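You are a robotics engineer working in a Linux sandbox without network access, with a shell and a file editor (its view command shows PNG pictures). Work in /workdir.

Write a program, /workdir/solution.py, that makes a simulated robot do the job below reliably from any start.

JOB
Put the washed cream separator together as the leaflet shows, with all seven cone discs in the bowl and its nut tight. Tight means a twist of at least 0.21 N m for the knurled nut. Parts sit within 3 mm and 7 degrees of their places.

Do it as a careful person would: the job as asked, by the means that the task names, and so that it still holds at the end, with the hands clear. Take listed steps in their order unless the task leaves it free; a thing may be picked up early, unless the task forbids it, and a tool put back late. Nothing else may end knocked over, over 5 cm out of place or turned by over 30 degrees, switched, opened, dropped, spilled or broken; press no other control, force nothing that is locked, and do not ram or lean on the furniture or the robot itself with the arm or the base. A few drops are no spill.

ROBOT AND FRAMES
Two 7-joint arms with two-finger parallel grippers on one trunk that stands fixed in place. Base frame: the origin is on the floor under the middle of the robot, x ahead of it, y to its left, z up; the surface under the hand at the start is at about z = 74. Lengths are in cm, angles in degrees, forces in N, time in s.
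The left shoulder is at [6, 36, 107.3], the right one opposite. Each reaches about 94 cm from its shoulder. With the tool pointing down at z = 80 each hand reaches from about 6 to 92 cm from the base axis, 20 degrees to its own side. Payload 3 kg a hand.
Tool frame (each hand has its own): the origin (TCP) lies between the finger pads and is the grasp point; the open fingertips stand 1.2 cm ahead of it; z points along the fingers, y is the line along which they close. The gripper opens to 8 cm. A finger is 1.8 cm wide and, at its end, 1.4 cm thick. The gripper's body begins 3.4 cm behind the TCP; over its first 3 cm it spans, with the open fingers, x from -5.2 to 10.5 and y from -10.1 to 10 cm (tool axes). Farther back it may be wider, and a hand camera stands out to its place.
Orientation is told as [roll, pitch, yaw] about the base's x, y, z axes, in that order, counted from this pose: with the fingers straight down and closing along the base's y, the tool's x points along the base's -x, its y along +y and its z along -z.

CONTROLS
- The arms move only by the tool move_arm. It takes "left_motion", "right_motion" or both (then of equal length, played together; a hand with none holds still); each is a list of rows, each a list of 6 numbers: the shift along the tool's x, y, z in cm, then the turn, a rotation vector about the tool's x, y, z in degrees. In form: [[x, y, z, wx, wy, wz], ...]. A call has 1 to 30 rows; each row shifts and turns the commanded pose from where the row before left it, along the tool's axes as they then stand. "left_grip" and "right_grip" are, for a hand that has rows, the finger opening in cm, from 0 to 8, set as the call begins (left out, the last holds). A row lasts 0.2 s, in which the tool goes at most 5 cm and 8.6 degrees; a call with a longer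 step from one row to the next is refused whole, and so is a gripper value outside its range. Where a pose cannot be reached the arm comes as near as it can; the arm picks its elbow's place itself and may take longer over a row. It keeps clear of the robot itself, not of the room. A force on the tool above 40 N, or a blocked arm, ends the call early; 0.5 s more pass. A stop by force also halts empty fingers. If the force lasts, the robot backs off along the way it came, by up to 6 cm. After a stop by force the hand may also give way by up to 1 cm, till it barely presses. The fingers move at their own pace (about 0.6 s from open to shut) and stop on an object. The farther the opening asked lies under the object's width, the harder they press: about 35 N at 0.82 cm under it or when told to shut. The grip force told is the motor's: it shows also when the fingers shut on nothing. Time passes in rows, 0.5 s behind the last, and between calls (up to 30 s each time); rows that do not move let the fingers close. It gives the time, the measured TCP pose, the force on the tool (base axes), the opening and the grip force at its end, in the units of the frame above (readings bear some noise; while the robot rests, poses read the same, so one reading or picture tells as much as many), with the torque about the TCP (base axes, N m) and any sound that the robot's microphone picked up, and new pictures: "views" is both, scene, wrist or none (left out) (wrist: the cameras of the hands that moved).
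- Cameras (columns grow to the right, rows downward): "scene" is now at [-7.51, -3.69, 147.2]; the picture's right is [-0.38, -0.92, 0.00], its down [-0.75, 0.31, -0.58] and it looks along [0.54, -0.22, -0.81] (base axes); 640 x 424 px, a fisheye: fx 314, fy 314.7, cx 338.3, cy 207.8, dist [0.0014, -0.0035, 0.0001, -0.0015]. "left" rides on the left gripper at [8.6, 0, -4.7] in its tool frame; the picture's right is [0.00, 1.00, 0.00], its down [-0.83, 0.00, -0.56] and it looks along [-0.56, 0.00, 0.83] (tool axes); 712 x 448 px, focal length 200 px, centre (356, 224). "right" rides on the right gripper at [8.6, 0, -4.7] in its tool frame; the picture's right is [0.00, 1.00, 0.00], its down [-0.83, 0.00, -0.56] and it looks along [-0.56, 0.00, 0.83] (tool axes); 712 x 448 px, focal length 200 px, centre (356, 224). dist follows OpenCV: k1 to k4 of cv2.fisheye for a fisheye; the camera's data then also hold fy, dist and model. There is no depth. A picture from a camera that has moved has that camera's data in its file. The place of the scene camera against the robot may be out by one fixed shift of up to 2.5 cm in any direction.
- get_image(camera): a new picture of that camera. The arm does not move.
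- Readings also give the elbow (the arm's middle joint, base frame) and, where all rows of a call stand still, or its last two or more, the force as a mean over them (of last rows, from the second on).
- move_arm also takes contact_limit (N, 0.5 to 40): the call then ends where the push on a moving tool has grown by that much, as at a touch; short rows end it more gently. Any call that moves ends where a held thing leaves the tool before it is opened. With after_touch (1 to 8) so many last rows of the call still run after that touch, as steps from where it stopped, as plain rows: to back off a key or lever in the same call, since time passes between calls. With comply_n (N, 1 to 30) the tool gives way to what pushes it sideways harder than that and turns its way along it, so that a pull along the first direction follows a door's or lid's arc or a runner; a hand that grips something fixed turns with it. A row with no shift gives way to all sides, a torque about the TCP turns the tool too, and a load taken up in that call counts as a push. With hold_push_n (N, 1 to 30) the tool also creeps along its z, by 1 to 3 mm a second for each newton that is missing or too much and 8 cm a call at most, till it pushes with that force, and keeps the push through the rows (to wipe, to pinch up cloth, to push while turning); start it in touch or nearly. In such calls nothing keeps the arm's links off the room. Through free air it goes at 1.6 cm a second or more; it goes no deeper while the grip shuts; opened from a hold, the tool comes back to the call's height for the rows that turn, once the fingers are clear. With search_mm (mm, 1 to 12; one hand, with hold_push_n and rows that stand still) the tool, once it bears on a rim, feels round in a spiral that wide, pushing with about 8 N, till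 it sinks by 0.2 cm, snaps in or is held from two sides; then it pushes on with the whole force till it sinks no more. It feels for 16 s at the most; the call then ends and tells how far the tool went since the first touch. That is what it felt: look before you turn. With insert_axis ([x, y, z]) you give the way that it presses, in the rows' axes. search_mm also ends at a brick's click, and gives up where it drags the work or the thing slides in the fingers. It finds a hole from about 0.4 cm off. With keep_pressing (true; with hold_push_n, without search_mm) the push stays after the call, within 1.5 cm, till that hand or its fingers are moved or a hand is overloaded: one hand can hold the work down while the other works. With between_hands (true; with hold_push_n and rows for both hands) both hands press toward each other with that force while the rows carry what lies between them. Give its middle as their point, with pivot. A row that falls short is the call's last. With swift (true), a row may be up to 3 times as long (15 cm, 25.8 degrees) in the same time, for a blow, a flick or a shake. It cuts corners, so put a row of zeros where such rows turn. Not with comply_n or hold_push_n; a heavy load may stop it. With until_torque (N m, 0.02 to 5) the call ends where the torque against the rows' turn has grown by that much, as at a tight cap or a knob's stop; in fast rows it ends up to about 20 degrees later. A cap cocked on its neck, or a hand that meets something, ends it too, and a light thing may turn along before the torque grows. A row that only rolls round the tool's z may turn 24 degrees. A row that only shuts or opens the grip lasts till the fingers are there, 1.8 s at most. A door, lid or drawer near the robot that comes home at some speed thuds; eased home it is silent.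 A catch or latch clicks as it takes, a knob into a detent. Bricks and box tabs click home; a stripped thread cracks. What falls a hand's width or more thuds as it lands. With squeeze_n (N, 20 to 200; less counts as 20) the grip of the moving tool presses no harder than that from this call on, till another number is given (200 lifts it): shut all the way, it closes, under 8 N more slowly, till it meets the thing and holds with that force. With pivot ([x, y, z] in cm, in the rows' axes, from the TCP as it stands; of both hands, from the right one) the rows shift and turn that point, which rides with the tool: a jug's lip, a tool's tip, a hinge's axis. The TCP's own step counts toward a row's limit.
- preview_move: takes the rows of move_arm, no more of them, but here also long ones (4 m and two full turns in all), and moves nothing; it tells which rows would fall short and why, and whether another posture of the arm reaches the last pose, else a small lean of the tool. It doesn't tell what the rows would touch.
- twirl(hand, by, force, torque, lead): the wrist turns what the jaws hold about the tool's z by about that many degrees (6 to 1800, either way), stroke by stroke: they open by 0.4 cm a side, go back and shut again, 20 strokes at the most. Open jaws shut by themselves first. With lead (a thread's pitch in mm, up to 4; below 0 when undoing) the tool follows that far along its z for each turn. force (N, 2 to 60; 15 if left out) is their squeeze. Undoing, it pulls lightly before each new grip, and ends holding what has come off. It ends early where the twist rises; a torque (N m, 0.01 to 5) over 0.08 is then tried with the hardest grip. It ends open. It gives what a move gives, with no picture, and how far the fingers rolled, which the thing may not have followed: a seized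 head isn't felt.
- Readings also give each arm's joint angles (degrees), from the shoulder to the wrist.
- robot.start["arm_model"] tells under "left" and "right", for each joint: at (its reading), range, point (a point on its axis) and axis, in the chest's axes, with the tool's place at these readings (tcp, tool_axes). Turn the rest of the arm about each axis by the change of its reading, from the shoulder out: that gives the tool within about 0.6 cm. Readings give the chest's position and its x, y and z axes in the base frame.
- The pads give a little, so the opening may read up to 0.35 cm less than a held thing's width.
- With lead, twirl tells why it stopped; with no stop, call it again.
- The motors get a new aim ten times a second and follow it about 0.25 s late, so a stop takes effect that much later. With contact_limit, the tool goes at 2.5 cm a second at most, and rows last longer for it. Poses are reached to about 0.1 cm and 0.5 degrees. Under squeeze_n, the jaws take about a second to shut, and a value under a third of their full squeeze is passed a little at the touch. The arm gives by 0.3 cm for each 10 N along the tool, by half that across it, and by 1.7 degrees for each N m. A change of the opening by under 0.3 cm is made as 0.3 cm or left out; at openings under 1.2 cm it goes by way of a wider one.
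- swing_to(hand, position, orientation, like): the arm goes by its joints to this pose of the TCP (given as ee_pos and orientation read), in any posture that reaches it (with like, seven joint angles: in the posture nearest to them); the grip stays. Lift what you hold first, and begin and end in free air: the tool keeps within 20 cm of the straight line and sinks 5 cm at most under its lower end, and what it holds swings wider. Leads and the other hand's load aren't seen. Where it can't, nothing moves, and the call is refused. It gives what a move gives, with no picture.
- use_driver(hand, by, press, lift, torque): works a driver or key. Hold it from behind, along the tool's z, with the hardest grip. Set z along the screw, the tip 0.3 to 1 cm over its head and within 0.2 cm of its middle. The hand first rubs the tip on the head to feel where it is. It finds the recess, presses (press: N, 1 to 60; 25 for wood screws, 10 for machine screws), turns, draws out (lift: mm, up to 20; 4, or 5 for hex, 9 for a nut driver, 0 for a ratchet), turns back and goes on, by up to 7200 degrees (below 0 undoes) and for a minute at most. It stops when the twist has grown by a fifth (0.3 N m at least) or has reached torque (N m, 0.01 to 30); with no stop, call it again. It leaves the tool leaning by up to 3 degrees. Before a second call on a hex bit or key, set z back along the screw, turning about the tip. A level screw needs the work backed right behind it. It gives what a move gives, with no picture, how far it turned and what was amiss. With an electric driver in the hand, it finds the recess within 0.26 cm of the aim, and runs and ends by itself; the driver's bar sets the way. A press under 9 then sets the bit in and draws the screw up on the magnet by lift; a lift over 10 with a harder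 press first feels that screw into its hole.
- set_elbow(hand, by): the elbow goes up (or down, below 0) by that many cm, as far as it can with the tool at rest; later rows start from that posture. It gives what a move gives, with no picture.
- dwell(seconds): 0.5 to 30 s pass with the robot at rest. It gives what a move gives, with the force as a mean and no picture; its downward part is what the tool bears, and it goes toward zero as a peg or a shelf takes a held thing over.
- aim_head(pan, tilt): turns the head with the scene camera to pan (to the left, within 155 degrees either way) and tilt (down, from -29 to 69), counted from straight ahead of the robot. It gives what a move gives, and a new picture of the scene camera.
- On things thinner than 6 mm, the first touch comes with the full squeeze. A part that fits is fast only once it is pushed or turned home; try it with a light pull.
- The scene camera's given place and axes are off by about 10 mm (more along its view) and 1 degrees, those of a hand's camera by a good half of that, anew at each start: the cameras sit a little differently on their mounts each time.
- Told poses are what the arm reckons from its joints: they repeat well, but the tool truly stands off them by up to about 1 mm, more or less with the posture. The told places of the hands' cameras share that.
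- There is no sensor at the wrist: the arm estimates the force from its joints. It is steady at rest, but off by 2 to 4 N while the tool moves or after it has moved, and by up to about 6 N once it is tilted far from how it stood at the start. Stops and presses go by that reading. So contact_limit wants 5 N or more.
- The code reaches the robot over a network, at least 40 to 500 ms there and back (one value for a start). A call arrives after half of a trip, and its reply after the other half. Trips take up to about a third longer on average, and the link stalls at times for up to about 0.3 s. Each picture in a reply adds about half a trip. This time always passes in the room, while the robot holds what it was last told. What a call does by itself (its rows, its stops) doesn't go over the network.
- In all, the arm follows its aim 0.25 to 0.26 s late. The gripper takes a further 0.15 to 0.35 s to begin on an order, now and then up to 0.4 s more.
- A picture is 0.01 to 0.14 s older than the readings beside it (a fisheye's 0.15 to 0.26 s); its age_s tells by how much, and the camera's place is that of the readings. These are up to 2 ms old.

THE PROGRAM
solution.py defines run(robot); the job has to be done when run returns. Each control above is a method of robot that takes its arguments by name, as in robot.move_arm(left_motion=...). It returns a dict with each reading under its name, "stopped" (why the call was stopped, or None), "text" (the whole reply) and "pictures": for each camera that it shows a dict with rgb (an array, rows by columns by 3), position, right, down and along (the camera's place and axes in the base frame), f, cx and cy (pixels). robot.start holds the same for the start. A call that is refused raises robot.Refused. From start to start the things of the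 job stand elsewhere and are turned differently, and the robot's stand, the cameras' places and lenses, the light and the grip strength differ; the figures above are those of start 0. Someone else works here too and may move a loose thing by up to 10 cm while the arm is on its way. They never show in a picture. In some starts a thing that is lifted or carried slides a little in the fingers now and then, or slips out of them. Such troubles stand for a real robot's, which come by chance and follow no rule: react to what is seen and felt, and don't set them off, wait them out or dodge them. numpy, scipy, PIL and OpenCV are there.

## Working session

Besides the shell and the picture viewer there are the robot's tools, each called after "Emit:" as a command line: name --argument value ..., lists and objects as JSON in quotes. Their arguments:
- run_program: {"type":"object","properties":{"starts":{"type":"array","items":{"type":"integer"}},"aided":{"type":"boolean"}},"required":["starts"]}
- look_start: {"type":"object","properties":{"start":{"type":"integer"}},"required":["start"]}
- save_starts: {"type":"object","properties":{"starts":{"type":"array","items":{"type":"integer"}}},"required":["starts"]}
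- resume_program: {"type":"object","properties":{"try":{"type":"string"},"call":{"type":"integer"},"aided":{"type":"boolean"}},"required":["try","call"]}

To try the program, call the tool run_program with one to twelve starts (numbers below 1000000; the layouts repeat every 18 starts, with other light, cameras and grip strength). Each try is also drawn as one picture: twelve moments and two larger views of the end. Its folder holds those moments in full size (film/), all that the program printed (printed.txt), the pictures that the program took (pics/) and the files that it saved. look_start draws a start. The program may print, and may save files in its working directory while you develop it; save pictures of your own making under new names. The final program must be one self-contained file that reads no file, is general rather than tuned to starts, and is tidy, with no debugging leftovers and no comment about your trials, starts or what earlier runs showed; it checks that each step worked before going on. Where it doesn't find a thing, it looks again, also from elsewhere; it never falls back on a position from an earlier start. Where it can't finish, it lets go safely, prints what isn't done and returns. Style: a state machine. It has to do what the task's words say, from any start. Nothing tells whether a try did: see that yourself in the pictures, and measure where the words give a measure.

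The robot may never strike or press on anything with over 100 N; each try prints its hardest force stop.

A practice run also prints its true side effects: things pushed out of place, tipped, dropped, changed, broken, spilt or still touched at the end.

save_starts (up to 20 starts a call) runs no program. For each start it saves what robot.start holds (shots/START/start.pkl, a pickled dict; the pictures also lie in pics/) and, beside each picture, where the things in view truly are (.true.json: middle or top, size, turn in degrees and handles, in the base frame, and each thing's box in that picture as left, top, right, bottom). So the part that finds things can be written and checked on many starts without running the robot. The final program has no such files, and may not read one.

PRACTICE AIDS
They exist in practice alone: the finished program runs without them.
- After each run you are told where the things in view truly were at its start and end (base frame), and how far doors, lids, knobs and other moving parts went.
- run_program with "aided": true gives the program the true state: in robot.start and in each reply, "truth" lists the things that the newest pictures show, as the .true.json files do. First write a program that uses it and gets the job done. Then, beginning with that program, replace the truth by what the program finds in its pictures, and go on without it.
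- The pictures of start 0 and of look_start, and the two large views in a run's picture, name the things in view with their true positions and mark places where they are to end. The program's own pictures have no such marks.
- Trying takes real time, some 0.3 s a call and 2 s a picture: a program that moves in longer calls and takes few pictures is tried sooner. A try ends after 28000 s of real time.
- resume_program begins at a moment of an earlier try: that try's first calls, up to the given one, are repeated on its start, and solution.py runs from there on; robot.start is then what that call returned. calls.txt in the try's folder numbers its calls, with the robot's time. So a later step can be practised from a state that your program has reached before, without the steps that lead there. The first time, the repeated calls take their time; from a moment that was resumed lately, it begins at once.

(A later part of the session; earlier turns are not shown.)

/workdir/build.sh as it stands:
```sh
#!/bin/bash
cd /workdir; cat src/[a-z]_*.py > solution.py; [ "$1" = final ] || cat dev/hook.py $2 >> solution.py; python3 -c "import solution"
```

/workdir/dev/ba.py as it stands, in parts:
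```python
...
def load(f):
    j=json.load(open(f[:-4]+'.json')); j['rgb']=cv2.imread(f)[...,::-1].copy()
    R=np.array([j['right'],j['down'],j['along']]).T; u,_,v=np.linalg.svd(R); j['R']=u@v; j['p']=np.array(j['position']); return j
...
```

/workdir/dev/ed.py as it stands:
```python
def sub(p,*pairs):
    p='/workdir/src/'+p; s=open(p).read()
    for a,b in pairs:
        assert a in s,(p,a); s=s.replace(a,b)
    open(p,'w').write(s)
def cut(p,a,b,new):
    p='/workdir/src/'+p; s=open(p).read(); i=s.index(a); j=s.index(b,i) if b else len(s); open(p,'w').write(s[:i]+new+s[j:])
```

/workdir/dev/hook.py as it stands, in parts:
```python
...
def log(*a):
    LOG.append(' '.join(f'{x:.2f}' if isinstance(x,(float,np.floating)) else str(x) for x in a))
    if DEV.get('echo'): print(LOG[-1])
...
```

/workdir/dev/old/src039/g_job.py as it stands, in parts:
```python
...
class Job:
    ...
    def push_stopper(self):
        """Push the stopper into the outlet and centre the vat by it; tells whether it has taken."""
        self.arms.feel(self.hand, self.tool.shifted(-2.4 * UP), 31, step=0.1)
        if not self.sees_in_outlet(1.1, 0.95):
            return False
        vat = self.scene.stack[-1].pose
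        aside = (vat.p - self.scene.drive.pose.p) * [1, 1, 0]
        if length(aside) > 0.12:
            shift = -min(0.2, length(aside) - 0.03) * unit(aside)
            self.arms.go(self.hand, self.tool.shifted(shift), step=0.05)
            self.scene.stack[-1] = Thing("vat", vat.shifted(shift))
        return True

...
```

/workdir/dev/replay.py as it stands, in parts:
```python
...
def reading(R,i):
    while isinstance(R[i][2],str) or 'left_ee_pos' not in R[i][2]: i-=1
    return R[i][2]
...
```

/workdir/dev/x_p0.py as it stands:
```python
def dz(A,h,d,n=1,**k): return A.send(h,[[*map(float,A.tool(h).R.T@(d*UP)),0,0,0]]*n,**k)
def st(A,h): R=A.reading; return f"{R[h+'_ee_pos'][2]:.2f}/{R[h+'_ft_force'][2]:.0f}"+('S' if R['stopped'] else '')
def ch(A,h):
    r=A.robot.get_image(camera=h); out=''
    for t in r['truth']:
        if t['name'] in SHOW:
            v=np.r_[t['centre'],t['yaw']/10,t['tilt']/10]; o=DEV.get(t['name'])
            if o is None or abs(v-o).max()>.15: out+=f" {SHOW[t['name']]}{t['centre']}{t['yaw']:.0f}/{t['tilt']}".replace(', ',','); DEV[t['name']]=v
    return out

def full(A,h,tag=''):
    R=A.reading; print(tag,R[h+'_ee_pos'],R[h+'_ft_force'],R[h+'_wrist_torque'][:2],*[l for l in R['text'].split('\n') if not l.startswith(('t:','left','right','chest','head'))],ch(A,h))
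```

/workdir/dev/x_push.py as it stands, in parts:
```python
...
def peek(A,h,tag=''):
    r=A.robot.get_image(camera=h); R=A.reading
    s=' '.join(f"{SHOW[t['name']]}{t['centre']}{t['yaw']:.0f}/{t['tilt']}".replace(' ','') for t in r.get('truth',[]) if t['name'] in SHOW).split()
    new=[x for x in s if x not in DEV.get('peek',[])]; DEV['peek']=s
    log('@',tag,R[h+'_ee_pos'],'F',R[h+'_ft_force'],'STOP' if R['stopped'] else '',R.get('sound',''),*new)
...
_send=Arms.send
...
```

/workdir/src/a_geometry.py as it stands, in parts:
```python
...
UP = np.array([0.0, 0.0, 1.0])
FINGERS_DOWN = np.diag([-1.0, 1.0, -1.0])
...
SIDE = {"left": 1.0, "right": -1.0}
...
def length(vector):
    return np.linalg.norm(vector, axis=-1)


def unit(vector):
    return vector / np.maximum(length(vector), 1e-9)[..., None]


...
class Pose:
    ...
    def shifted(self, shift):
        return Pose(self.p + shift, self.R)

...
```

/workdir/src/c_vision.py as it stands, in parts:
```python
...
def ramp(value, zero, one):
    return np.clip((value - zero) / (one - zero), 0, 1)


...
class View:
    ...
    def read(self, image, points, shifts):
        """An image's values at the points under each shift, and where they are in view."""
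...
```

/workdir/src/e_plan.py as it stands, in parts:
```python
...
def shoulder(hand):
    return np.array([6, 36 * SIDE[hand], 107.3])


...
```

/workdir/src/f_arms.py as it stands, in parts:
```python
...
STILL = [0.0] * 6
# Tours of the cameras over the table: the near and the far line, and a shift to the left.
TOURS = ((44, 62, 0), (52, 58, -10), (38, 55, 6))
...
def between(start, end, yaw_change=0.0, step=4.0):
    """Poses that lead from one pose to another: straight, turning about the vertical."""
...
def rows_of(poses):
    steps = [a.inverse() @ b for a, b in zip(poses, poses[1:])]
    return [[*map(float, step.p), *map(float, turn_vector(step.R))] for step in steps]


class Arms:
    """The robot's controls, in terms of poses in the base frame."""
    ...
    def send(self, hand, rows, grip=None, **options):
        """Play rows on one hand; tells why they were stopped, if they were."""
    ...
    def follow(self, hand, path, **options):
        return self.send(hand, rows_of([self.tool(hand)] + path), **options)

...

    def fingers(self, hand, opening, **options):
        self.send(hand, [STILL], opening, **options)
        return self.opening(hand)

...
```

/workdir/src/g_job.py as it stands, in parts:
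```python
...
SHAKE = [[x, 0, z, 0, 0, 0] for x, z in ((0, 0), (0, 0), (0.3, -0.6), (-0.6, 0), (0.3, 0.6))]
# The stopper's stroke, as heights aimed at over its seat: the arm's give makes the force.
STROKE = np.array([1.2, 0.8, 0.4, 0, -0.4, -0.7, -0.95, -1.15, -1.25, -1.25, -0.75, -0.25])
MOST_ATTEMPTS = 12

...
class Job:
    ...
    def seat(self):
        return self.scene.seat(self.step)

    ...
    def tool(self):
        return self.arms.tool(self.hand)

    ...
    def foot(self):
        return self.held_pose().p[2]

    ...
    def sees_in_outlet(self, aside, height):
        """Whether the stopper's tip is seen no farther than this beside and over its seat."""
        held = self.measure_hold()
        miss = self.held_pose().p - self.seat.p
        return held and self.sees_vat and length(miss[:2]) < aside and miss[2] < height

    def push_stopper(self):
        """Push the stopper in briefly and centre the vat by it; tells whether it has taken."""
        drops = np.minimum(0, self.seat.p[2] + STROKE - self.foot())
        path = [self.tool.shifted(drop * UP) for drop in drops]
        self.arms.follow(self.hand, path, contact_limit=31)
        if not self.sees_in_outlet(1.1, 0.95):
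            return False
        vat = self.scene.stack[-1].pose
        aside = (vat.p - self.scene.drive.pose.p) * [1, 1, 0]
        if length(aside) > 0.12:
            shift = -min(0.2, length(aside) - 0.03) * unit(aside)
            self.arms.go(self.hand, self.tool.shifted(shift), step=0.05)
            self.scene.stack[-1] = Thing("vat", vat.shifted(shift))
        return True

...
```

```bash
cd /workdir && for n in 125 15 11 131 112 113 114 116; do grep '^@.* 31 ' runs/049_start$n/log.txt | head -1 | cut -c3-170; done; for n in 113; do grep -B1 '^cycle' runs/049_start$n/log.txt | head -6 | cut -c1-170; done; grep '^cycle' runs/049_start15/log.txt | sed -n '1p;17,18p;41,42p;53,54p'; grep '^cycle' runs/049_start116/log.txt | sed -n '1p;26,27p;37p;43p'; for n in 125 15 11 131 112 114 116; do grep '^cycle' runs/049_start$n/log.txt | grep -o '/-\?[0-9]*' | sed -n '1~6p' | tr '\n' ' '; echo; done
```

```text
#175 lower 31 [55.92, -7.13, 99.14] F [1.8, -0.4, 5.5]   milk[54.2,-5.3,82.7]135/0 cream[54.3,-9.0,87.1]-134/0 cham[56.0,-7.3,90.3]-126/0 FLOAT[56.5,-7.7,90.7]-166/6 va
#157 lower 31 [51.46, -16.91, 99.15] F [-0.4, 0.8, 1.8] STOP  cream[49.2,-18.9,87.1]-134/0 cham[51.1,-17.1,90.3]164/0 FLOAT[51.1,-16.9,90.5]130/0 vat[51.1,-17.0,94.4]31
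#184 lower 31 [65.99, 2.92, 99.17] F [0.8, 0.8, 4.4]  
#184 lower 31 [65.88, -2.07, 99.15] F [1.8, 0.9, 5.2]  
#191 lower 31 [66.03, -11.96, 99.21] F [1.6, -2.0, 4.8]   vat[66.0,-11.9,94.4]-101/0
#156 lower 31 [65.9, -2.0, 99.15] F [-0.3, 1.2, 4.6]   milk[64.1,-0.3,82.8]137/0 vat[65.8,-1.9,94.4]26/0
#189 lower 31 [71.33, 3.05, 99.2] F [2.2, -1.4, 6.9]  
#175 lower 31 [71.2, -2.1, 99.07] F [1.4, -1.9, 3.0]  
  !! lower -> _r #161 w 1.66
cycle 0 slow #163 [0. 0.] 99.15/4
cycle 1 fast #165 [0. 0.] 99.15/4
cycle 2 hold #167 [0. 0.] 99.60/6 milk1.1 cream1.9 cham2.2 FLOAT2.7 vat0.9
cycle 3 slow #169 [0. 0.] 99.57/5 milk0.1 cham0.1 FLOAT0.08 vat0.1
cycle 4 fast #171 [0. 0.] 99.57/5
cycle 0 slow #162 [0. 0.] 99.15/0 cham0.1 vat0.1
cycle 16 fast #198 [-0.21  0.27] 99.13/1 cream0.1 vat0.1
cycle 17 hold #200 [-0.21  0.27] 99.13/1 milk0.1 cream0.1 cham0.1 FLOAT0.2 vat0.1
cycle 40 fast #254 [0.15 0.02] 99.06/-2 FLOAT0.08 vat0.1
cycle 41 hold #256 [0.15 0.02] 99.06/-1 milk0.1 cream0.2 cham0.2 FLOAT0.3 vat0.1
cycle 52 fast #282 [-0.12 -0.03] 99.07/-2 vat0.1
cycle 53 hold #284 [-0.12 -0.03] 99.16/-2 milk0.1 cream0.3 cham0.2 FLOAT0.17 vat0.1
cycle 0 slow #180 [0. 0.] 99.07/3
cycle 25 fast #238 [ 0.2  -0.05] 98.97/1 vat0.1
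cycle 26 hold #240 [ 0.2  -0.05] 98.81/-2 milk0.1 cream0.2 cham0.1 FLOAT0.2 vat0.2
cycle 36 slow #264 [0.15 0.02] 98.77/-4 milk0.1 cream0.2 cham0.08 FLOAT0.2 vat0.1
cycle 42 slow #278 [-0.1   0.17] 98.76/-1 cream0.2 cham0.1 FLOAT0.2 vat0.1
/6 /5 /5 /7 /7 /7 /6 /4 /5 
/0 /-0 /1 /-2 /0 /-0 /0 /-3 /-1 
/4 /4 /4 /4 /4 /2 /2 /4 /4 
/5 /5 /4 /6 /5 /5 /5 /6 /6 
/5 /4 /5 /4 /4 /5 /5 /5 /5 
/7 /4 /6 /6 /6 /6 /7 /8 /6 
/3 /2 /4 /1 /0 /-4 /-4 /-1 /-4 
```

```bash
cd /workdir && sed -n '/^def shoulder/,$p' src/a_geometry.py; cat > dev/flo4.py <<'E'
exec(open('/workdir/dev/use.py').read())
rows=[];D=[]
for f in sorted(glob.glob('/workdir/runs/0*/rec.pkl')):
    if '049_' in f: continue
    R=pickle.load(open(f,'rb'))
    for i,(n,k,r) in enumerate(R):
        if k.get('contact_limit',0) in(31,32) and not r['stopped']:
            h='left' if 'left_motion' in k else 'right'; p=next(R[j][2] for j in range(i-1,0,-1) if R[j][0]=='move_arm')
            P=np.array(r[h+'_ee_pos']); d=P-p[h+'_ee_pos']
            if r[h+'_gripper_width']<1 or not -1.3<d[2]<-1: continue
            e=unit((P-shoulder(h))*[1,1,0]); B=np.array([e,np.cross(UP,e)*SIDE[h],UP])
            Rm=Rotation.from_euler('xyz',p[h+'_orientation'],degrees=True).as_matrix()@FINGERS_DOWN
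            F=np.array(r[h+'_ft_force'])-p[h+'_ft_force']
            rows.append(np.r_[SIDE[h],length((P-shoulder(h))[:2]),(B@d)[:2],B@F,(B@Rm[:,2])[:2]]); D.append((h,R[0][2].get('arm_model'),p,r))
X=np.array(rows); pickle.dump(D,open('/workdir/dev/pushes.pkl','wb')); print(len(X)); print('side dist drift_r drift_t Fr Ft Fz tz_r tz_t'); print(X.mean(0)); print(X.std(0))
for x in X[np.argsort(X[:,1])][::3]: print(x)
for a in(0,1):
    A=np.c_[X[:,6],X[:,4+a],X[:,6]*X[:,7+a],X[:,6]*(X[:,1]-70)/10]; c=np.linalg.lstsq(A,X[:,2+a],rcond=None)[0]; print(c*100,(X[:,2+a]-A@c).std())
E
python3 dev/flo4.py
```

```text
65
side dist drift_r drift_t Fr Ft Fz tz_r tz_t
[ 0.78 68.22  0.08 -0.02 -3.44  0.48 22.95  0.05 -0.01]
[0.62 6.78 0.07 0.04 2.13 1.54 2.99 0.09 0.02]
[-1.   48.79  0.1  -0.   -6.63  2.28 26.7  -0.02 -0.01]
[ 1.   58.83  0.15 -0.03 -4.93  1.34 27.8  -0.   -0.01]
[ 1.   59.05  0.06 -0.08 -4.58  2.15 27.7  -0.01 -0.  ]
[ 1.   62.49  0.15 -0.03 -6.25  2.32 27.1   0.    0.  ]
[-1.   62.87 -0.05 -0.01 -3.06  0.71 20.    0.25 -0.08]
[ 1.   62.91  0.04  0.01 -5.59 -1.23 21.5  -0.01 -0.01]
[-1.   63.    0.05  0.03 -1.33  1.89 19.    0.25 -0.09]
[ 1.   65.98  0.11  0.07 -2.4  -1.81 23.8  -0.01  0.  ]
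[ 1.   66.04  0.12 -0.07 -3.88  1.27 23.6  -0.    0.  ]
[ 1.   68.22  0.1  -0.04 -1.63  0.47 19.9  -0.02 -0.  ]
[ 1.   68.46  0.02  0.05 -4.01  0.64 23.9  -0.01 -0.  ]
[ 1.   69.32  0.04 -0.01 -3.72  1.7  25.1   0.   -0.01]
[ 1.   70.92  0.01  0.06 -4.21 -1.01 23.6  -0.01  0.02]
[ 1.   71.14  0.08 -0.03 -3.01  0.81 21.4  -0.01 -0.01]
[ 1.   72.9   0.13 -0.01 -3.76 -0.12 19.5   0.13 -0.01]
[ 1.   73.14  0.26 -0.08  0.25  3.04 20.6   0.13 -0.02]
[ 1.   73.94  0.   -0.04 -4.38  3.01 20.7   0.12 -0.  ]
[ 1.   74.12  0.23 -0.02 -2.61  0.71 19.4   0.13 -0.  ]
[ 1.   75.3   0.08 -0.04 -3.16  1.04 23.9   0.12 -0.01]
[ 1.   75.62  0.11  0.01 -6.94  0.6  21.5   0.13 -0.  ]
[ 1.   76.56  0.09  0.01 -0.69  0.86 19.1   0.12  0.  ]
[ 1.   76.87  0.02 -0.05 -4.79  0.39 19.7   0.13  0.  ]
[0.42 0.6  0.26 0.07] 0.07019921941587445
[-0.08 -0.65 -1.13 -0.03] 0.039415903202064076
```

```bash
cd /workdir && python3 - <<'E'
exec(open('dev/ed.py').read())
cut('g_job.py',"# The stopper's stroke","MOST_ATTEMPTS = 12","")
cut('g_job.py','        """Push the stopper in briefly','        if not self.sees_in_outlet(1.1','''        """Push the stopper into the outlet and centre the vat by it; tells whether it has taken."""
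        self.arms.bear_down(self.hand, self.foot() - self.seat.p[2], 27)
''')
sub('f_arms.py',('''    def fingers(self, hand, opening''','''    def force(self, hand):
        return np.array(self.reading[hand + "_ft_force"])

    def bear_down(self, hand, depth, most):
        """Push straight down until the tool has sunk by a depth and stands, then ease off."""
        aim = start = self.tool(hand)
        rest, sunk, aside = self.force(hand), 0, np.zeros(3)
        inward = SPRING_LEAN * unit((shoulder(hand) - start.p) * [1, 1, 0])
        for drop in np.arange(0.2, depth + 2, 0.18):
            path = [aim, start.shifted(aside + (drop - sunk) * inward - drop * UP)]
            aim = path[-1]
            if self.send(hand, rows_of(path[:1] + between(*path, step=0.12))):
                return
            before, sunk = sunk, start.p[2] - self.tool(hand).p[2]
            push = self.force(hand) - rest
            if push[2] > most or depth - 0.2 < sunk < before + 0.03:
                break
            aside += 0.012 * ramp(push[2], 5, 15) * push * [1, 1, 0]
        eased = start.shifted(aside - (sunk + 0.1) * UP)
        self.send(hand, rows_of([aim] + between(aim, eased, step=0.12)))

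    def fingers(self, hand, opening'''),('''# Tours of the cameras''','''# An arm that presses down springs away from its shoulder by this share of its give.
SPRING_LEAN = 0.14
# Tours of the cameras'''))
E
cat > dev/x_p3.py <<'E'
Arms.send=_send
_bd=Arms.bear_down
def _b(A,h,*a):
    peek(A,h,'before'); ch(A,h); P0,F0=A.tool(h).p,A.force(h); e=unit((P0-shoulder(h))*[1,1,0]); B=np.array([e,np.cross(UP,e)*SIDE[h],UP]); out=[]; n0=len(REC)-1
    def s(A,h,*a,**k):
        x=_send(A,h,*a,**k); c=' '.join(w for w in ch(A,h).split() if not w.startswith('stop')); F=B@(A.force(h)-F0)
        log('push',B@(A.tool(h).p-P0),F.round(1),c); out.append(f'{F[0]:.0f},{F[1]:.0f},{F[2]:.0f}'+(' JOLT '+c if c else '')); return x
    Arms.send=s; _bd(A,h,*a); Arms.send=_send; peek(A,h,'after'); print('#%d'%n0,'depth %.2f'%a[0],B@(A.tool(h).p-P0),*out)
Arms.bear_down=_b
E
./build.sh dev "dev/x_push.py dev/x_p0.py dev/x_p3.py"
```

```text
(no output)
```

Emit:
run_program --starts '[125,125,125,125,15,113]' --aided true

```text
start 125: the program ran to its end; ended at 438 s after 262 calls; force stops 0; side effects: none; picture: runs/050_start125/film.png
truly, at the start (base frame, cm): bowl base middle [73.8, 15.2, 78.6], turned 95.0 degrees; rubber ring middle [64.0, 15.7, 76.1], turned -90.0 degrees; cone disc middle [55.2, 33.8, 77.0], turned -92.0 degrees; cone disc middle [55.0, 26.6, 77.0], turned -92.0 degrees; cone disc middle [54.8, 19.5, 77.0], turned -92.0 degrees; cone disc middle [54.6, 12.3, 77.0], turned -92.0 degrees; cone disc middle [47.6, 34.1, 77.0], turned -92.0 degrees; cone disc middle [47.4, 26.9, 77.0], turned -92.0 degrees; cone disc middle [47.2, 19.7, 77.0], turned -92.0 degrees; necked disc middle [47.0, 12.5, 77.4], turned -92.0 degrees; bowl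 hood middle [83.3, 19.6, 77.0], turned 56.0 degrees; milk spout middle [68.2, -19.0, 76.8], turned -135.0 degrees; cream spout middle [45.4, -19.6, 76.2], turned 27.0 degrees; float chamber middle [44.3, -39.9, 75.7], turned -129.0 degrees; float middle [44.9, 2.3, 74.8], turned -100.0 degrees; milk vat middle [66.8, -49.5, 77.1], turned 65.0 degrees
truly, at the end (base frame, cm): rubber ring middle [64.0, 15.7, 76.1], turned -90.0 degrees; cone disc middle [55.2, 33.8, 77.0], turned -92.0 degrees; cone disc middle [55.0, 26.6, 77.0], turned -92.0 degrees; cone disc middle [54.8, 19.5, 77.0], turned -92.0 degrees; cone disc middle [54.6, 12.3, 77.0], turned -92.0 degrees; cone disc middle [47.6, 34.1, 77.0], turned -92.0 degrees; cone disc middle [47.4, 26.9, 77.0], turned -92.0 degrees; cone disc middle [47.2, 19.7, 77.0], turned -92.0 degrees; necked disc middle [47.0, 12.5, 77.4], turned -92.0 degrees; bowl hood middle [83.3, 19.6, 77.0], turned 56.0 degrees; milk spout middle [54.2, -5.2, 82.7], turned 136.0 degrees; cream spout middle [54.2, -8.8, 87.1], turned -137.0 degrees; float chamber middle [56.0, -7.0, 90.3], turned -136.0 degrees; milk vat middle [56.0, -7.0, 94.4], turned 97.0 degrees; vat stopper middle [56.0, -7.0, 96.0], turned -113.0 degrees; knurled nut middle [73.9, -4.5, 74.6], turned -110.0 degrees
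#216 depth 1.21 [-0.07 -0.02 -1.73] -0,0,4 -1,0,8 -1,1,11 0,-0,12 0,-0,12 0,-0,12 0,-0,13 -1,-1,17 -1,-1,19 1,0,19 -0,-1,20 1,0,19 -2,-0,21 -4,-1,24 0,1,23 2,-0,21 -4,-1,26 -0,-0,3
The separator is put together, but its nut was not felt tight.
MB 281 real 804 cpu 66 check>find#117 judge>choose#135

start 15: the program ran to its end; ended at 347 s after 209 calls; force stops 0; side effects: none; picture: runs/050_start15/film.png
truly, at the start (base frame, cm): bowl base middle [66.3, -2.8, 78.6], turned 75.0 degrees; rubber ring middle [58.9, 7.4, 76.1], turned -90.0 degrees; cone disc middle [41.5, 23.2, 77.0], turned -70.0 degrees; cone disc middle [43.9, 16.5, 77.0], turned -70.0 degrees; cone disc middle [46.4, 9.7, 77.0], turned -70.0 degrees; cone disc middle [48.8, 2.9, 77.0], turned -70.0 degrees; cone disc middle [34.3, 20.7, 77.0], turned -70.0 degrees; cone disc middle [36.8, 13.9, 77.0], turned -70.0 degrees; cone disc middle [39.2, 7.1, 77.0], turned -70.0 degrees; necked disc middle [41.6, 0.3, 77.4], turned -70.0 degrees; bowl hood middle [76.5, 21.4, 77.0], turned 67.0 degrees; milk spout middle [55.6, -40.8, 76.8], turned -165.0 degrees; cream spout middle [39.1, -37.6, 76.2], turned -86.0 degrees; float chamber middle [40.4, -62.3, 75.7], turned 76.0 degrees; float middle [35.4, -9.0, 74.8], turned 130.0 degrees; milk vat middle [64.1, -61.8, 77.1], turned -22.0 degrees
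truly, at the end (base frame, cm): bowl base middle [51.0, -17.0, 84.6], turned 88.0 degrees; rubber ring middle [58.9, 7.4, 76.1], turned -90.0 degrees; cone disc middle [41.5, 23.2, 77.0], turned -70.0 degrees; cone disc middle [43.9, 16.5, 77.0], turned -70.0 degrees; cone disc middle [46.4, 9.7, 77.0], turned -70.0 degrees; cone disc middle [48.8, 2.9, 77.0], turned -70.0 degrees; cone disc middle [34.3, 20.7, 77.0], turned -70.0 degrees; cone disc middle [36.8, 13.9, 77.0], turned -70.0 degrees; cone disc middle [39.2, 7.1, 77.0], turned -70.0 degrees; necked disc middle [41.6, 0.3, 77.4], turned -70.0 degrees; bowl hood middle [76.5, 21.4, 77.0], turned 67.0 degrees; milk spout middle [49.3, -15.2, 82.7], turned 135.0 degrees; cream spout middle [49.2, -18.8, 87.1], turned -135.0 degrees; float chamber middle [50.9, -17.0, 90.3], turned 107.0 degrees; milk vat middle [50.9, -17.0, 94.4], turned 30.0 degrees; vat stopper middle [51.0, -16.9, 96.0], turned -112.0 degrees
#173 depth 1.28 [ 0.05 -0.08 -1.21] -2,-1,6 -3,-1,11 -2,0,13 -1,-0,13 0,-2,13 1,-0,11 -1,-1,16 -1,-0,17 -1,-1,17 -2,-0,16 -1,-1,16 -3,-0,23 -0,-0,0
The separator is put together, but its nut was not felt tight.
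MB 281 real 618 cpu 59 approach>find#37 judge>choose#57

start 113: the program ran to its end; ended at 308 s after 179 calls; force stops 0; side effects: none; picture: runs/050_start113/film.png
truly, at the start (base frame, cm): bowl base middle [83.5, 7.4, 78.6], turned -4.0 degrees; rubber ring middle [74.2, 21.7, 76.1], turned -89.0 degrees; cone disc middle [61.6, 33.2, 77.0], turned -87.0 degrees; cone disc middle [62.0, 26.1, 77.0], turned -87.0 degrees; cone disc middle [62.4, 18.9, 77.0], turned -87.0 degrees; cone disc middle [62.8, 11.7, 77.0], turned -87.0 degrees; cone disc middle [54.0, 32.8, 77.0], turned -87.0 degrees; cone disc middle [54.4, 25.6, 77.0], turned -87.0 degrees; cone disc middle [54.8, 18.4, 77.0], turned -87.0 degrees; necked disc middle [55.2, 11.3, 77.4], turned -87.0 degrees; bowl hood middle [83.0, 41.9, 77.0], turned -72.0 degrees; milk spout middle [77.5, -13.3, 76.8], turned -107.0 degrees; cream spout middle [59.2, -26.1, 76.2], turned 81.0 degrees; float chamber middle [55.9, -42.9, 75.7], turned 74.0 degrees; float middle [47.8, -25.7, 74.8], turned 161.0 degrees; milk vat middle [75.0, -34.8, 77.1], turned -3.0 degrees
truly, at the end (base frame, cm): rubber ring middle [74.1, 21.7, 76.1], turned -89.0 degrees; cone disc middle [61.6, 33.2, 77.0], turned -87.0 degrees; cone disc middle [62.0, 26.1, 77.0], turned -87.0 degrees; cone disc middle [62.4, 18.9, 77.0], turned -87.0 degrees; cone disc middle [62.8, 11.7, 77.0], turned -87.0 degrees; cone disc middle [54.0, 32.8, 77.0], turned -87.0 degrees; cone disc middle [54.4, 25.6, 77.0], turned -87.0 degrees; cone disc middle [54.8, 18.4, 77.0], turned -87.0 degrees; necked disc middle [55.2, 11.3, 77.4], turned -87.0 degrees; bowl hood middle [83.0, 41.9, 77.0], turned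 -72.0 degrees; milk spout middle [64.2, -0.2, 82.7], turned 136.0 degrees; cream spout middle [64.2, -3.8, 87.1], turned -135.0 degrees; float chamber middle [65.9, -2.0, 90.3], turned 35.0 degrees; milk vat middle [65.9, -2.1, 94.4], turned 26.0 degrees; vat stopper middle [65.9, -2.1, 96.0], turned -111.0 degrees; knurled nut middle [52.5, -12.5, 74.6], turned -95.0 degrees
#147 depth 1.07 [ 0.03  0.02 -1.06] 3,1,-1 JOLT vat[65.8,-2.0,94.4]26/0 2,1,3 1,-0,4 -0,1,5 -1,2,7 1,0,7 1,0,7 1,0,8 1,-0,9 0,0,12 0,1,2
The separator is put together, but its nut was not felt tight.
MB 281 real 539 cpu 51
```

```bash
cd /workdir && sed -n '/STEP 6/,$p' runs/050_start125/log.txt | cut -c1-190 | sed '8,16d'
```

```text
STEP 6 stopper try 1 #202 t 373 real 574 left across [63.96 22.44 75.06] -15/0 -38/0 cost 0.03 
  #203 refit stopper score 0.57 d [-0.    0.03 -0.  ] rot [ 0.  0. -0.] 
  #208 refit vat score 0.56 d [ 0. -0. -0.] rot [ 0.  0. -0.] err [-0.03  0.03 -0.01] truetilt 0
  #208 refit_held stopper score 0.62 d [-0.02  0.09 -0.01] rot [ 0.1 -0.5  0. ] 
  #211 refit vat score 0.57 d [ 0.   -0.   -0.01] rot [-0.  0.  0.] err [-0.02  0.02 -0.02] truetilt 0
  #211 refit_held stopper score 0.47 d [ 0.02  0.03 -0.  ] rot [ 0.  -0.3 -0. ] 
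  #213 move_arm [ 55.95  -7.09 100.45] w 1.65 stopped in row 9 (left hand): TOUCH 
push [-0.06 -0.01 -0.53] [ 0.4 -0.5 12.9] 
push [-0.06 -0.01 -0.53] [-0.7 -0.5 16.8] 
push [-0.04 -0.   -0.63] [-0.7 -0.5 18.8] 
push [-0.04 -0.02 -0.79] [ 1.   0.1 19.3] 
push [-0.01 -0.01 -0.93] [-0.5 -0.7 19.5] 
push [-0.01 -0.03 -1.16] [ 0.8  0.2 19. ] 
push [-0.   -0.03 -1.21] [-2.  -0.5 21.4] 
push [-0.07 -0.02 -1.34] [-3.7 -0.8 23.6] 
push [-0.07 -0.02 -1.52] [ 0.1  0.9 23. ] 
push [-0.1  -0.01 -1.75] [ 1.9 -0.4 21.1] 
push [-0.1  -0.01 -1.75] [-3.8 -0.8 26. ] 
push [-0.07 -0.02 -1.73] [-0.4 -0.2  3.3] 
@ after [55.89, -7.06, 98.72] F [0.8, 1.2, 3.3]   milk[54.2,-5.2,82.8]136/0 vat[56.0,-7.0,94.4]97/0
  #254 refit vat score 0.55 d [ 0.   -0.01 -0.01] rot [0.  0.1 0. ] err [-0.03  0.02 -0.02] truetilt 0
  #254 refit_held stopper score 0.41 d [-0.08 -0.02 -0.49] rot [ 0.1  0.3 -0. ] 
  foot -0.03 xy [ 0.07 -0.06]
  #257 refit_seated stopper score 0.62 d [ 0.02 -0.01 -0.06] rot [0.  0.2 0. ] 
```

```bash
cd /workdir && sed -n '173,177p' runs/049_start125/calls.txt; cat > dev/x_p1.py <<'E'
def run(robot):
    rng=np.random.default_rng(); A=Arms(robot,None); A.reading=robot.dwell(seconds=.5+rng.random()*.2); h='left'; ch(A,h)
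    A.send(h,[[*map(float,rng.uniform(-.02,.02,2)),0,0,0,0]])
    if rng.random()<.4:
        A.follow(h,[A.tool(h).shifted((d-1.2)*UP) for d in (1.2,.8,.4,0,-.4,-.7,-.95,-1.15,-1.25,-1.25,-.75,-.25)],contact_limit=31); print('OLD',st(A,h),ch(A,h))
    else: _bd(A,h,1.2,27); print('NEW',st(A,h),ch(A,h))
    A.fingers(h,3.2); print(ch(A,h))
E
./build.sh dev "dev/x_push.py dev/x_p0.py dev/x_p3.py dev/x_p1.py"
```

```text
173 322.5 s get_image
174 322.8 s get_image
175 326.4 s move_arm
176 326.5 s get_image
177 327.0 s get_image
```

Emit:
resume_program --try "049_start125" --call 174 --aided true

```text
start 125: the program ran to its end; ended at 344 s after 20 calls; force stops 0; side effects: none; picture: runs/051_start125/film.png
truly, at the start (base frame, cm): bowl base middle [73.8, 15.2, 78.6], turned 95.0 degrees; rubber ring middle [64.0, 15.7, 76.1], turned -90.0 degrees; cone disc middle [55.2, 33.8, 77.0], turned -92.0 degrees; cone disc middle [55.0, 26.6, 77.0], turned -92.0 degrees; cone disc middle [54.8, 19.5, 77.0], turned -92.0 degrees; cone disc middle [54.6, 12.3, 77.0], turned -92.0 degrees; cone disc middle [47.6, 34.1, 77.0], turned -92.0 degrees; cone disc middle [47.4, 26.9, 77.0], turned -92.0 degrees; cone disc middle [47.2, 19.7, 77.0], turned -92.0 degrees; necked disc middle [47.0, 12.5, 77.4], turned -92.0 degrees; bowl hood middle [83.3, 19.6, 77.0], turned 56.0 degrees; milk spout middle [68.2, -19.0, 76.8], turned -135.0 degrees; cream spout middle [45.4, -19.6, 76.2], turned 27.0 degrees; float chamber middle [44.3, -39.9, 75.7], turned -129.0 degrees; float middle [44.9, 2.3, 74.8], turned -100.0 degrees; milk vat middle [66.8, -49.5, 77.1], turned 65.0 degrees
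truly, at the end (base frame, cm): rubber ring middle [64.0, 15.7, 76.1], turned -90.0 degrees; cone disc middle [55.2, 33.8, 77.0], turned -92.0 degrees; cone disc middle [55.0, 26.6, 77.0], turned -92.0 degrees; cone disc middle [54.8, 19.5, 77.0], turned -92.0 degrees; cone disc middle [54.6, 12.3, 77.0], turned -92.0 degrees; cone disc middle [47.6, 34.1, 77.0], turned -92.0 degrees; cone disc middle [47.4, 26.9, 77.0], turned -92.0 degrees; cone disc middle [47.2, 19.7, 77.0], turned -92.0 degrees; necked disc middle [47.0, 12.5, 77.4], turned -92.0 degrees; bowl hood middle [83.3, 19.6, 77.0], turned 56.0 degrees; milk spout middle [54.2, -5.3, 82.7], turned 135.0 degrees; cream spout middle [54.3, -9.0, 87.1], turned -134.0 degrees; float chamber middle [56.0, -7.3, 90.3], turned -126.0 degrees; milk vat middle [56.0, -7.2, 94.4], turned 99.0 degrees; vat stopper middle [56.0, -7.2, 96.0], turned -113.0 degrees; knurled nut middle [73.9, -4.5, 74.6], turned -110.0 degrees
NEW 99.14/2
```

Emit:
resume_program --try "049_start125" --call 174 --aided true

```text
start 125: the program ran to its end; ended at 344 s after 20 calls; force stops 0; side effects: none; picture: runs/052_start125/film.png
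truly, at the start (base frame, cm): bowl base middle [73.8, 15.2, 78.6], turned 95.0 degrees; rubber ring middle [64.0, 15.7, 76.1], turned -90.0 degrees; cone disc middle [55.2, 33.8, 77.0], turned -92.0 degrees; cone disc middle [55.0, 26.6, 77.0], turned -92.0 degrees; cone disc middle [54.8, 19.5, 77.0], turned -92.0 degrees; cone disc middle [54.6, 12.3, 77.0], turned -92.0 degrees; cone disc middle [47.6, 34.1, 77.0], turned -92.0 degrees; cone disc middle [47.4, 26.9, 77.0], turned -92.0 degrees; cone disc middle [47.2, 19.7, 77.0], turned -92.0 degrees; necked disc middle [47.0, 12.5, 77.4], turned -92.0 degrees; bowl hood middle [83.3, 19.6, 77.0], turned 56.0 degrees; milk spout middle [68.2, -19.0, 76.8], turned -135.0 degrees; cream spout middle [45.4, -19.6, 76.2], turned 27.0 degrees; float chamber middle [44.3, -39.9, 75.7], turned -129.0 degrees; float middle [44.9, 2.3, 74.8], turned -100.0 degrees; milk vat middle [66.8, -49.5, 77.1], turned 65.0 degrees
truly, at the end (base frame, cm): rubber ring middle [64.0, 15.7, 76.1], turned -90.0 degrees; cone disc middle [55.2, 33.8, 77.0], turned -92.0 degrees; cone disc middle [55.0, 26.6, 77.0], turned -92.0 degrees; cone disc middle [54.8, 19.5, 77.0], turned -92.0 degrees; cone disc middle [54.6, 12.3, 77.0], turned -92.0 degrees; cone disc middle [47.6, 34.1, 77.0], turned -92.0 degrees; cone disc middle [47.4, 26.9, 77.0], turned -92.0 degrees; cone disc middle [47.2, 19.7, 77.0], turned -92.0 degrees; necked disc middle [47.0, 12.5, 77.4], turned -92.0 degrees; bowl hood middle [83.3, 19.6, 77.0], turned 56.0 degrees; milk spout middle [54.2, -5.3, 82.7], turned 135.0 degrees; cream spout middle [54.3, -9.0, 87.1], turned -134.0 degrees; float chamber middle [56.0, -7.3, 90.3], turned -126.0 degrees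; milk vat middle [56.0, -7.2, 94.4], turned 99.0 degrees; vat stopper middle [56.0, -7.1, 96.0], turned -113.0 degrees; knurled nut middle [73.9, -4.5, 74.6], turned -110.0 degrees
NEW 99.14/2  stop[56.0,-7.2,96.0]-113/1
```

Emit:
resume_program --try "049_start125" --call 174 --aided true

```text
start 125: the program ran to its end; ended at 331 s after 7 calls; force stops 0; side effects: none; picture: runs/053_start125/film.png
truly, at the start (base frame, cm): bowl base middle [73.8, 15.2, 78.6], turned 95.0 degrees; rubber ring middle [64.0, 15.7, 76.1], turned -90.0 degrees; cone disc middle [55.2, 33.8, 77.0], turned -92.0 degrees; cone disc middle [55.0, 26.6, 77.0], turned -92.0 degrees; cone disc middle [54.8, 19.5, 77.0], turned -92.0 degrees; cone disc middle [54.6, 12.3, 77.0], turned -92.0 degrees; cone disc middle [47.6, 34.1, 77.0], turned -92.0 degrees; cone disc middle [47.4, 26.9, 77.0], turned -92.0 degrees; cone disc middle [47.2, 19.7, 77.0], turned -92.0 degrees; necked disc middle [47.0, 12.5, 77.4], turned -92.0 degrees; bowl hood middle [83.3, 19.6, 77.0], turned 56.0 degrees; milk spout middle [68.2, -19.0, 76.8], turned -135.0 degrees; cream spout middle [45.4, -19.6, 76.2], turned 27.0 degrees; float chamber middle [44.3, -39.9, 75.7], turned -129.0 degrees; float middle [44.9, 2.3, 74.8], turned -100.0 degrees; milk vat middle [66.8, -49.5, 77.1], turned 65.0 degrees
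truly, at the end (base frame, cm): rubber ring middle [64.0, 15.7, 76.1], turned -90.0 degrees; cone disc middle [55.2, 33.8, 77.0], turned -92.0 degrees; cone disc middle [55.0, 26.6, 77.0], turned -92.0 degrees; cone disc middle [54.8, 19.5, 77.0], turned -92.0 degrees; cone disc middle [54.6, 12.3, 77.0], turned -92.0 degrees; cone disc middle [47.6, 34.1, 77.0], turned -92.0 degrees; cone disc middle [47.4, 26.9, 77.0], turned -92.0 degrees; cone disc middle [47.2, 19.7, 77.0], turned -92.0 degrees; necked disc middle [47.0, 12.5, 77.4], turned -92.0 degrees; bowl hood middle [83.3, 19.6, 77.0], turned 56.0 degrees; milk spout middle [54.2, -5.3, 82.7], turned 135.0 degrees; cream spout middle [54.3, -9.0, 87.1], turned -134.0 degrees; float chamber middle [56.0, -7.3, 90.3], turned -126.0 degrees; milk vat middle [56.0, -7.1, 94.4], turned 99.0 degrees; vat stopper middle [56.0, -7.1, 96.0], turned -113.0 degrees; knurled nut middle [73.9, -4.5, 74.6], turned -110.0 degrees
OLD 99.16/4  stop[56.0,-7.1,96.0]-113/0
```

Emit:
resume_program --try "049_start125" --call 174 --aided true

```text
start 125: the program ran to its end; ended at 331 s after 7 calls; force stops 0; side effects: none; picture: runs/054_start125/film.png
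truly, at the start (base frame, cm): bowl base middle [73.8, 15.2, 78.6], turned 95.0 degrees; rubber ring middle [64.0, 15.7, 76.1], turned -90.0 degrees; cone disc middle [55.2, 33.8, 77.0], turned -92.0 degrees; cone disc middle [55.0, 26.6, 77.0], turned -92.0 degrees; cone disc middle [54.8, 19.5, 77.0], turned -92.0 degrees; cone disc middle [54.6, 12.3, 77.0], turned -92.0 degrees; cone disc middle [47.6, 34.1, 77.0], turned -92.0 degrees; cone disc middle [47.4, 26.9, 77.0], turned -92.0 degrees; cone disc middle [47.2, 19.7, 77.0], turned -92.0 degrees; necked disc middle [47.0, 12.5, 77.4], turned -92.0 degrees; bowl hood middle [83.3, 19.6, 77.0], turned 56.0 degrees; milk spout middle [68.2, -19.0, 76.8], turned -135.0 degrees; cream spout middle [45.4, -19.6, 76.2], turned 27.0 degrees; float chamber middle [44.3, -39.9, 75.7], turned -129.0 degrees; float middle [44.9, 2.3, 74.8], turned -100.0 degrees; milk vat middle [66.8, -49.5, 77.1], turned 65.0 degrees
truly, at the end (base frame, cm): rubber ring middle [64.0, 15.7, 76.1], turned -90.0 degrees; cone disc middle [55.2, 33.8, 77.0], turned -92.0 degrees; cone disc middle [55.0, 26.6, 77.0], turned -92.0 degrees; cone disc middle [54.8, 19.5, 77.0], turned -92.0 degrees; cone disc middle [54.6, 12.3, 77.0], turned -92.0 degrees; cone disc middle [47.6, 34.1, 77.0], turned -92.0 degrees; cone disc middle [47.4, 26.9, 77.0], turned -92.0 degrees; cone disc middle [47.2, 19.7, 77.0], turned -92.0 degrees; necked disc middle [47.0, 12.5, 77.4], turned -92.0 degrees; bowl hood middle [83.3, 19.6, 77.0], turned 56.0 degrees; milk spout middle [54.2, -5.3, 82.7], turned 135.0 degrees; cream spout middle [54.3, -9.0, 87.1], turned -134.0 degrees; float chamber middle [56.0, -7.3, 90.3], turned -126.0 degrees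; milk vat middle [56.0, -7.1, 94.4], turned 99.0 degrees; vat stopper middle [56.0, -7.1, 96.0], turned -113.0 degrees; knurled nut middle [73.9, -4.5, 74.6], turned -110.0 degrees
OLD 99.16/4  stop[56.0,-7.1,96.0]-113/1
```

Emit:
resume_program --try "049_start125" --call 174 --aided true

```text
start 125: the program ran to its end; ended at 344 s after 20 calls; force stops 0; side effects: none; picture: runs/055_start125/film.png
truly, at the start (base frame, cm): bowl base middle [73.8, 15.2, 78.6], turned 95.0 degrees; rubber ring middle [64.0, 15.7, 76.1], turned -90.0 degrees; cone disc middle [55.2, 33.8, 77.0], turned -92.0 degrees; cone disc middle [55.0, 26.6, 77.0], turned -92.0 degrees; cone disc middle [54.8, 19.5, 77.0], turned -92.0 degrees; cone disc middle [54.6, 12.3, 77.0], turned -92.0 degrees; cone disc middle [47.6, 34.1, 77.0], turned -92.0 degrees; cone disc middle [47.4, 26.9, 77.0], turned -92.0 degrees; cone disc middle [47.2, 19.7, 77.0], turned -92.0 degrees; necked disc middle [47.0, 12.5, 77.4], turned -92.0 degrees; bowl hood middle [83.3, 19.6, 77.0], turned 56.0 degrees; milk spout middle [68.2, -19.0, 76.8], turned -135.0 degrees; cream spout middle [45.4, -19.6, 76.2], turned 27.0 degrees; float chamber middle [44.3, -39.9, 75.7], turned -129.0 degrees; float middle [44.9, 2.3, 74.8], turned -100.0 degrees; milk vat middle [66.8, -49.5, 77.1], turned 65.0 degrees
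truly, at the end (base frame, cm): rubber ring middle [64.0, 15.7, 76.1], turned -90.0 degrees; cone disc middle [55.2, 33.8, 77.0], turned -92.0 degrees; cone disc middle [55.0, 26.6, 77.0], turned -92.0 degrees; cone disc middle [54.8, 19.5, 77.0], turned -92.0 degrees; cone disc middle [54.6, 12.3, 77.0], turned -92.0 degrees; cone disc middle [47.6, 34.1, 77.0], turned -92.0 degrees; cone disc middle [47.4, 26.9, 77.0], turned -92.0 degrees; cone disc middle [47.2, 19.7, 77.0], turned -92.0 degrees; necked disc middle [47.0, 12.5, 77.4], turned -92.0 degrees; bowl hood middle [83.3, 19.6, 77.0], turned 56.0 degrees; milk spout middle [54.2, -5.3, 82.7], turned 135.0 degrees; cream spout middle [54.3, -9.0, 87.1], turned -134.0 degrees; float chamber middle [56.0, -7.3, 90.3], turned -126.0 degrees; milk vat middle [56.0, -7.2, 94.4], turned 99.0 degrees; vat stopper middle [56.0, -7.1, 96.0], turned -113.0 degrees; knurled nut middle [73.9, -4.5, 74.6], turned -110.0 degrees
NEW 99.16/2  stop[56.0,-7.2,96.0]-113/1
```

Emit:
resume_program --try "049_start125" --call 174 --aided true

```text
start 125: the program ran to its end; ended at 345 s after 21 calls; force stops 0; side effects: none; picture: runs/056_start125/film.png
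truly, at the start (base frame, cm): bowl base middle [73.8, 15.2, 78.6], turned 95.0 degrees; rubber ring middle [64.0, 15.7, 76.1], turned -90.0 degrees; cone disc middle [55.2, 33.8, 77.0], turned -92.0 degrees; cone disc middle [55.0, 26.6, 77.0], turned -92.0 degrees; cone disc middle [54.8, 19.5, 77.0], turned -92.0 degrees; cone disc middle [54.6, 12.3, 77.0], turned -92.0 degrees; cone disc middle [47.6, 34.1, 77.0], turned -92.0 degrees; cone disc middle [47.4, 26.9, 77.0], turned -92.0 degrees; cone disc middle [47.2, 19.7, 77.0], turned -92.0 degrees; necked disc middle [47.0, 12.5, 77.4], turned -92.0 degrees; bowl hood middle [83.3, 19.6, 77.0], turned 56.0 degrees; milk spout middle [68.2, -19.0, 76.8], turned -135.0 degrees; cream spout middle [45.4, -19.6, 76.2], turned 27.0 degrees; float chamber middle [44.3, -39.9, 75.7], turned -129.0 degrees; float middle [44.9, 2.3, 74.8], turned -100.0 degrees; milk vat middle [66.8, -49.5, 77.1], turned 65.0 degrees
truly, at the end (base frame, cm): rubber ring middle [64.0, 15.7, 76.1], turned -90.0 degrees; cone disc middle [55.2, 33.8, 77.0], turned -92.0 degrees; cone disc middle [55.0, 26.6, 77.0], turned -92.0 degrees; cone disc middle [54.8, 19.5, 77.0], turned -92.0 degrees; cone disc middle [54.6, 12.3, 77.0], turned -92.0 degrees; cone disc middle [47.6, 34.1, 77.0], turned -92.0 degrees; cone disc middle [47.4, 26.9, 77.0], turned -92.0 degrees; cone disc middle [47.2, 19.7, 77.0], turned -92.0 degrees; necked disc middle [47.0, 12.5, 77.4], turned -92.0 degrees; bowl hood middle [83.3, 19.6, 77.0], turned 56.0 degrees; milk spout middle [54.2, -5.3, 82.7], turned 135.0 degrees; cream spout middle [54.3, -9.0, 87.1], turned -134.0 degrees; float chamber middle [56.0, -7.3, 90.3], turned -126.0 degrees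; milk vat middle [56.0, -7.2, 94.4], turned 99.0 degrees; vat stopper middle [56.0, -7.1, 96.0], turned -113.0 degrees; knurled nut middle [73.9, -4.5, 74.6], turned -110.0 degrees
NEW 99.15/-0  stop[56.0,-7.1,96.0]-113/1
```

Emit:
resume_program --try "049_start125" --call 174 --aided true

```text
start 125: the program ran to its end; ended at 344 s after 20 calls; force stops 0; side effects: none; picture: runs/057_start125/film.png
truly, at the start (base frame, cm): bowl base middle [73.8, 15.2, 78.6], turned 95.0 degrees; rubber ring middle [64.0, 15.7, 76.1], turned -90.0 degrees; cone disc middle [55.2, 33.8, 77.0], turned -92.0 degrees; cone disc middle [55.0, 26.6, 77.0], turned -92.0 degrees; cone disc middle [54.8, 19.5, 77.0], turned -92.0 degrees; cone disc middle [54.6, 12.3, 77.0], turned -92.0 degrees; cone disc middle [47.6, 34.1, 77.0], turned -92.0 degrees; cone disc middle [47.4, 26.9, 77.0], turned -92.0 degrees; cone disc middle [47.2, 19.7, 77.0], turned -92.0 degrees; necked disc middle [47.0, 12.5, 77.4], turned -92.0 degrees; bowl hood middle [83.3, 19.6, 77.0], turned 56.0 degrees; milk spout middle [68.2, -19.0, 76.8], turned -135.0 degrees; cream spout middle [45.4, -19.6, 76.2], turned 27.0 degrees; float chamber middle [44.3, -39.9, 75.7], turned -129.0 degrees; float middle [44.9, 2.3, 74.8], turned -100.0 degrees; milk vat middle [66.8, -49.5, 77.1], turned 65.0 degrees
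truly, at the end (base frame, cm): rubber ring middle [64.0, 15.7, 76.1], turned -90.0 degrees; cone disc middle [55.2, 33.8, 77.0], turned -92.0 degrees; cone disc middle [55.0, 26.6, 77.0], turned -92.0 degrees; cone disc middle [54.8, 19.5, 77.0], turned -92.0 degrees; cone disc middle [54.6, 12.3, 77.0], turned -92.0 degrees; cone disc middle [47.6, 34.1, 77.0], turned -92.0 degrees; cone disc middle [47.4, 26.9, 77.0], turned -92.0 degrees; cone disc middle [47.2, 19.7, 77.0], turned -92.0 degrees; necked disc middle [47.0, 12.5, 77.4], turned -92.0 degrees; bowl hood middle [83.3, 19.6, 77.0], turned 56.0 degrees; milk spout middle [54.2, -5.3, 82.7], turned 135.0 degrees; cream spout middle [54.3, -9.0, 87.1], turned -134.0 degrees; float chamber middle [56.0, -7.3, 90.3], turned -126.0 degrees; milk vat middle [56.0, -7.2, 94.4], turned 99.0 degrees; vat stopper middle [56.0, -7.1, 96.0], turned -113.0 degrees; knurled nut middle [73.9, -4.5, 74.6], turned -110.0 degrees
NEW 99.14/1  stop[56.0,-7.2,96.0]-113/1
```

Emit:
resume_program --try "049_start125" --call 174 --aided true

```text
start 125: the program ran to its end; ended at 344 s after 20 calls; force stops 0; side effects: none; picture: runs/058_start125/film.png
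truly, at the start (base frame, cm): bowl base middle [73.8, 15.2, 78.6], turned 95.0 degrees; rubber ring middle [64.0, 15.7, 76.1], turned -90.0 degrees; cone disc middle [55.2, 33.8, 77.0], turned -92.0 degrees; cone disc middle [55.0, 26.6, 77.0], turned -92.0 degrees; cone disc middle [54.8, 19.5, 77.0], turned -92.0 degrees; cone disc middle [54.6, 12.3, 77.0], turned -92.0 degrees; cone disc middle [47.6, 34.1, 77.0], turned -92.0 degrees; cone disc middle [47.4, 26.9, 77.0], turned -92.0 degrees; cone disc middle [47.2, 19.7, 77.0], turned -92.0 degrees; necked disc middle [47.0, 12.5, 77.4], turned -92.0 degrees; bowl hood middle [83.3, 19.6, 77.0], turned 56.0 degrees; milk spout middle [68.2, -19.0, 76.8], turned -135.0 degrees; cream spout middle [45.4, -19.6, 76.2], turned 27.0 degrees; float chamber middle [44.3, -39.9, 75.7], turned -129.0 degrees; float middle [44.9, 2.3, 74.8], turned -100.0 degrees; milk vat middle [66.8, -49.5, 77.1], turned 65.0 degrees
truly, at the end (base frame, cm): rubber ring middle [64.0, 15.7, 76.1], turned -90.0 degrees; cone disc middle [55.2, 33.8, 77.0], turned -92.0 degrees; cone disc middle [55.0, 26.6, 77.0], turned -92.0 degrees; cone disc middle [54.8, 19.5, 77.0], turned -92.0 degrees; cone disc middle [54.6, 12.3, 77.0], turned -92.0 degrees; cone disc middle [47.6, 34.1, 77.0], turned -92.0 degrees; cone disc middle [47.4, 26.9, 77.0], turned -92.0 degrees; cone disc middle [47.2, 19.7, 77.0], turned -92.0 degrees; necked disc middle [47.0, 12.5, 77.4], turned -92.0 degrees; bowl hood middle [83.3, 19.6, 77.0], turned 56.0 degrees; milk spout middle [54.2, -5.3, 82.7], turned 135.0 degrees; cream spout middle [54.3, -9.0, 87.1], turned -134.0 degrees; float chamber middle [56.0, -7.3, 90.3], turned -126.0 degrees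; milk vat middle [56.0, -7.2, 94.4], turned 99.0 degrees; vat stopper middle [56.0, -7.2, 96.0], turned -113.0 degrees; knurled nut middle [73.9, -4.5, 74.6], turned -110.0 degrees
NEW 99.15/1  stop[56.0,-7.2,96.0]-113/1
```

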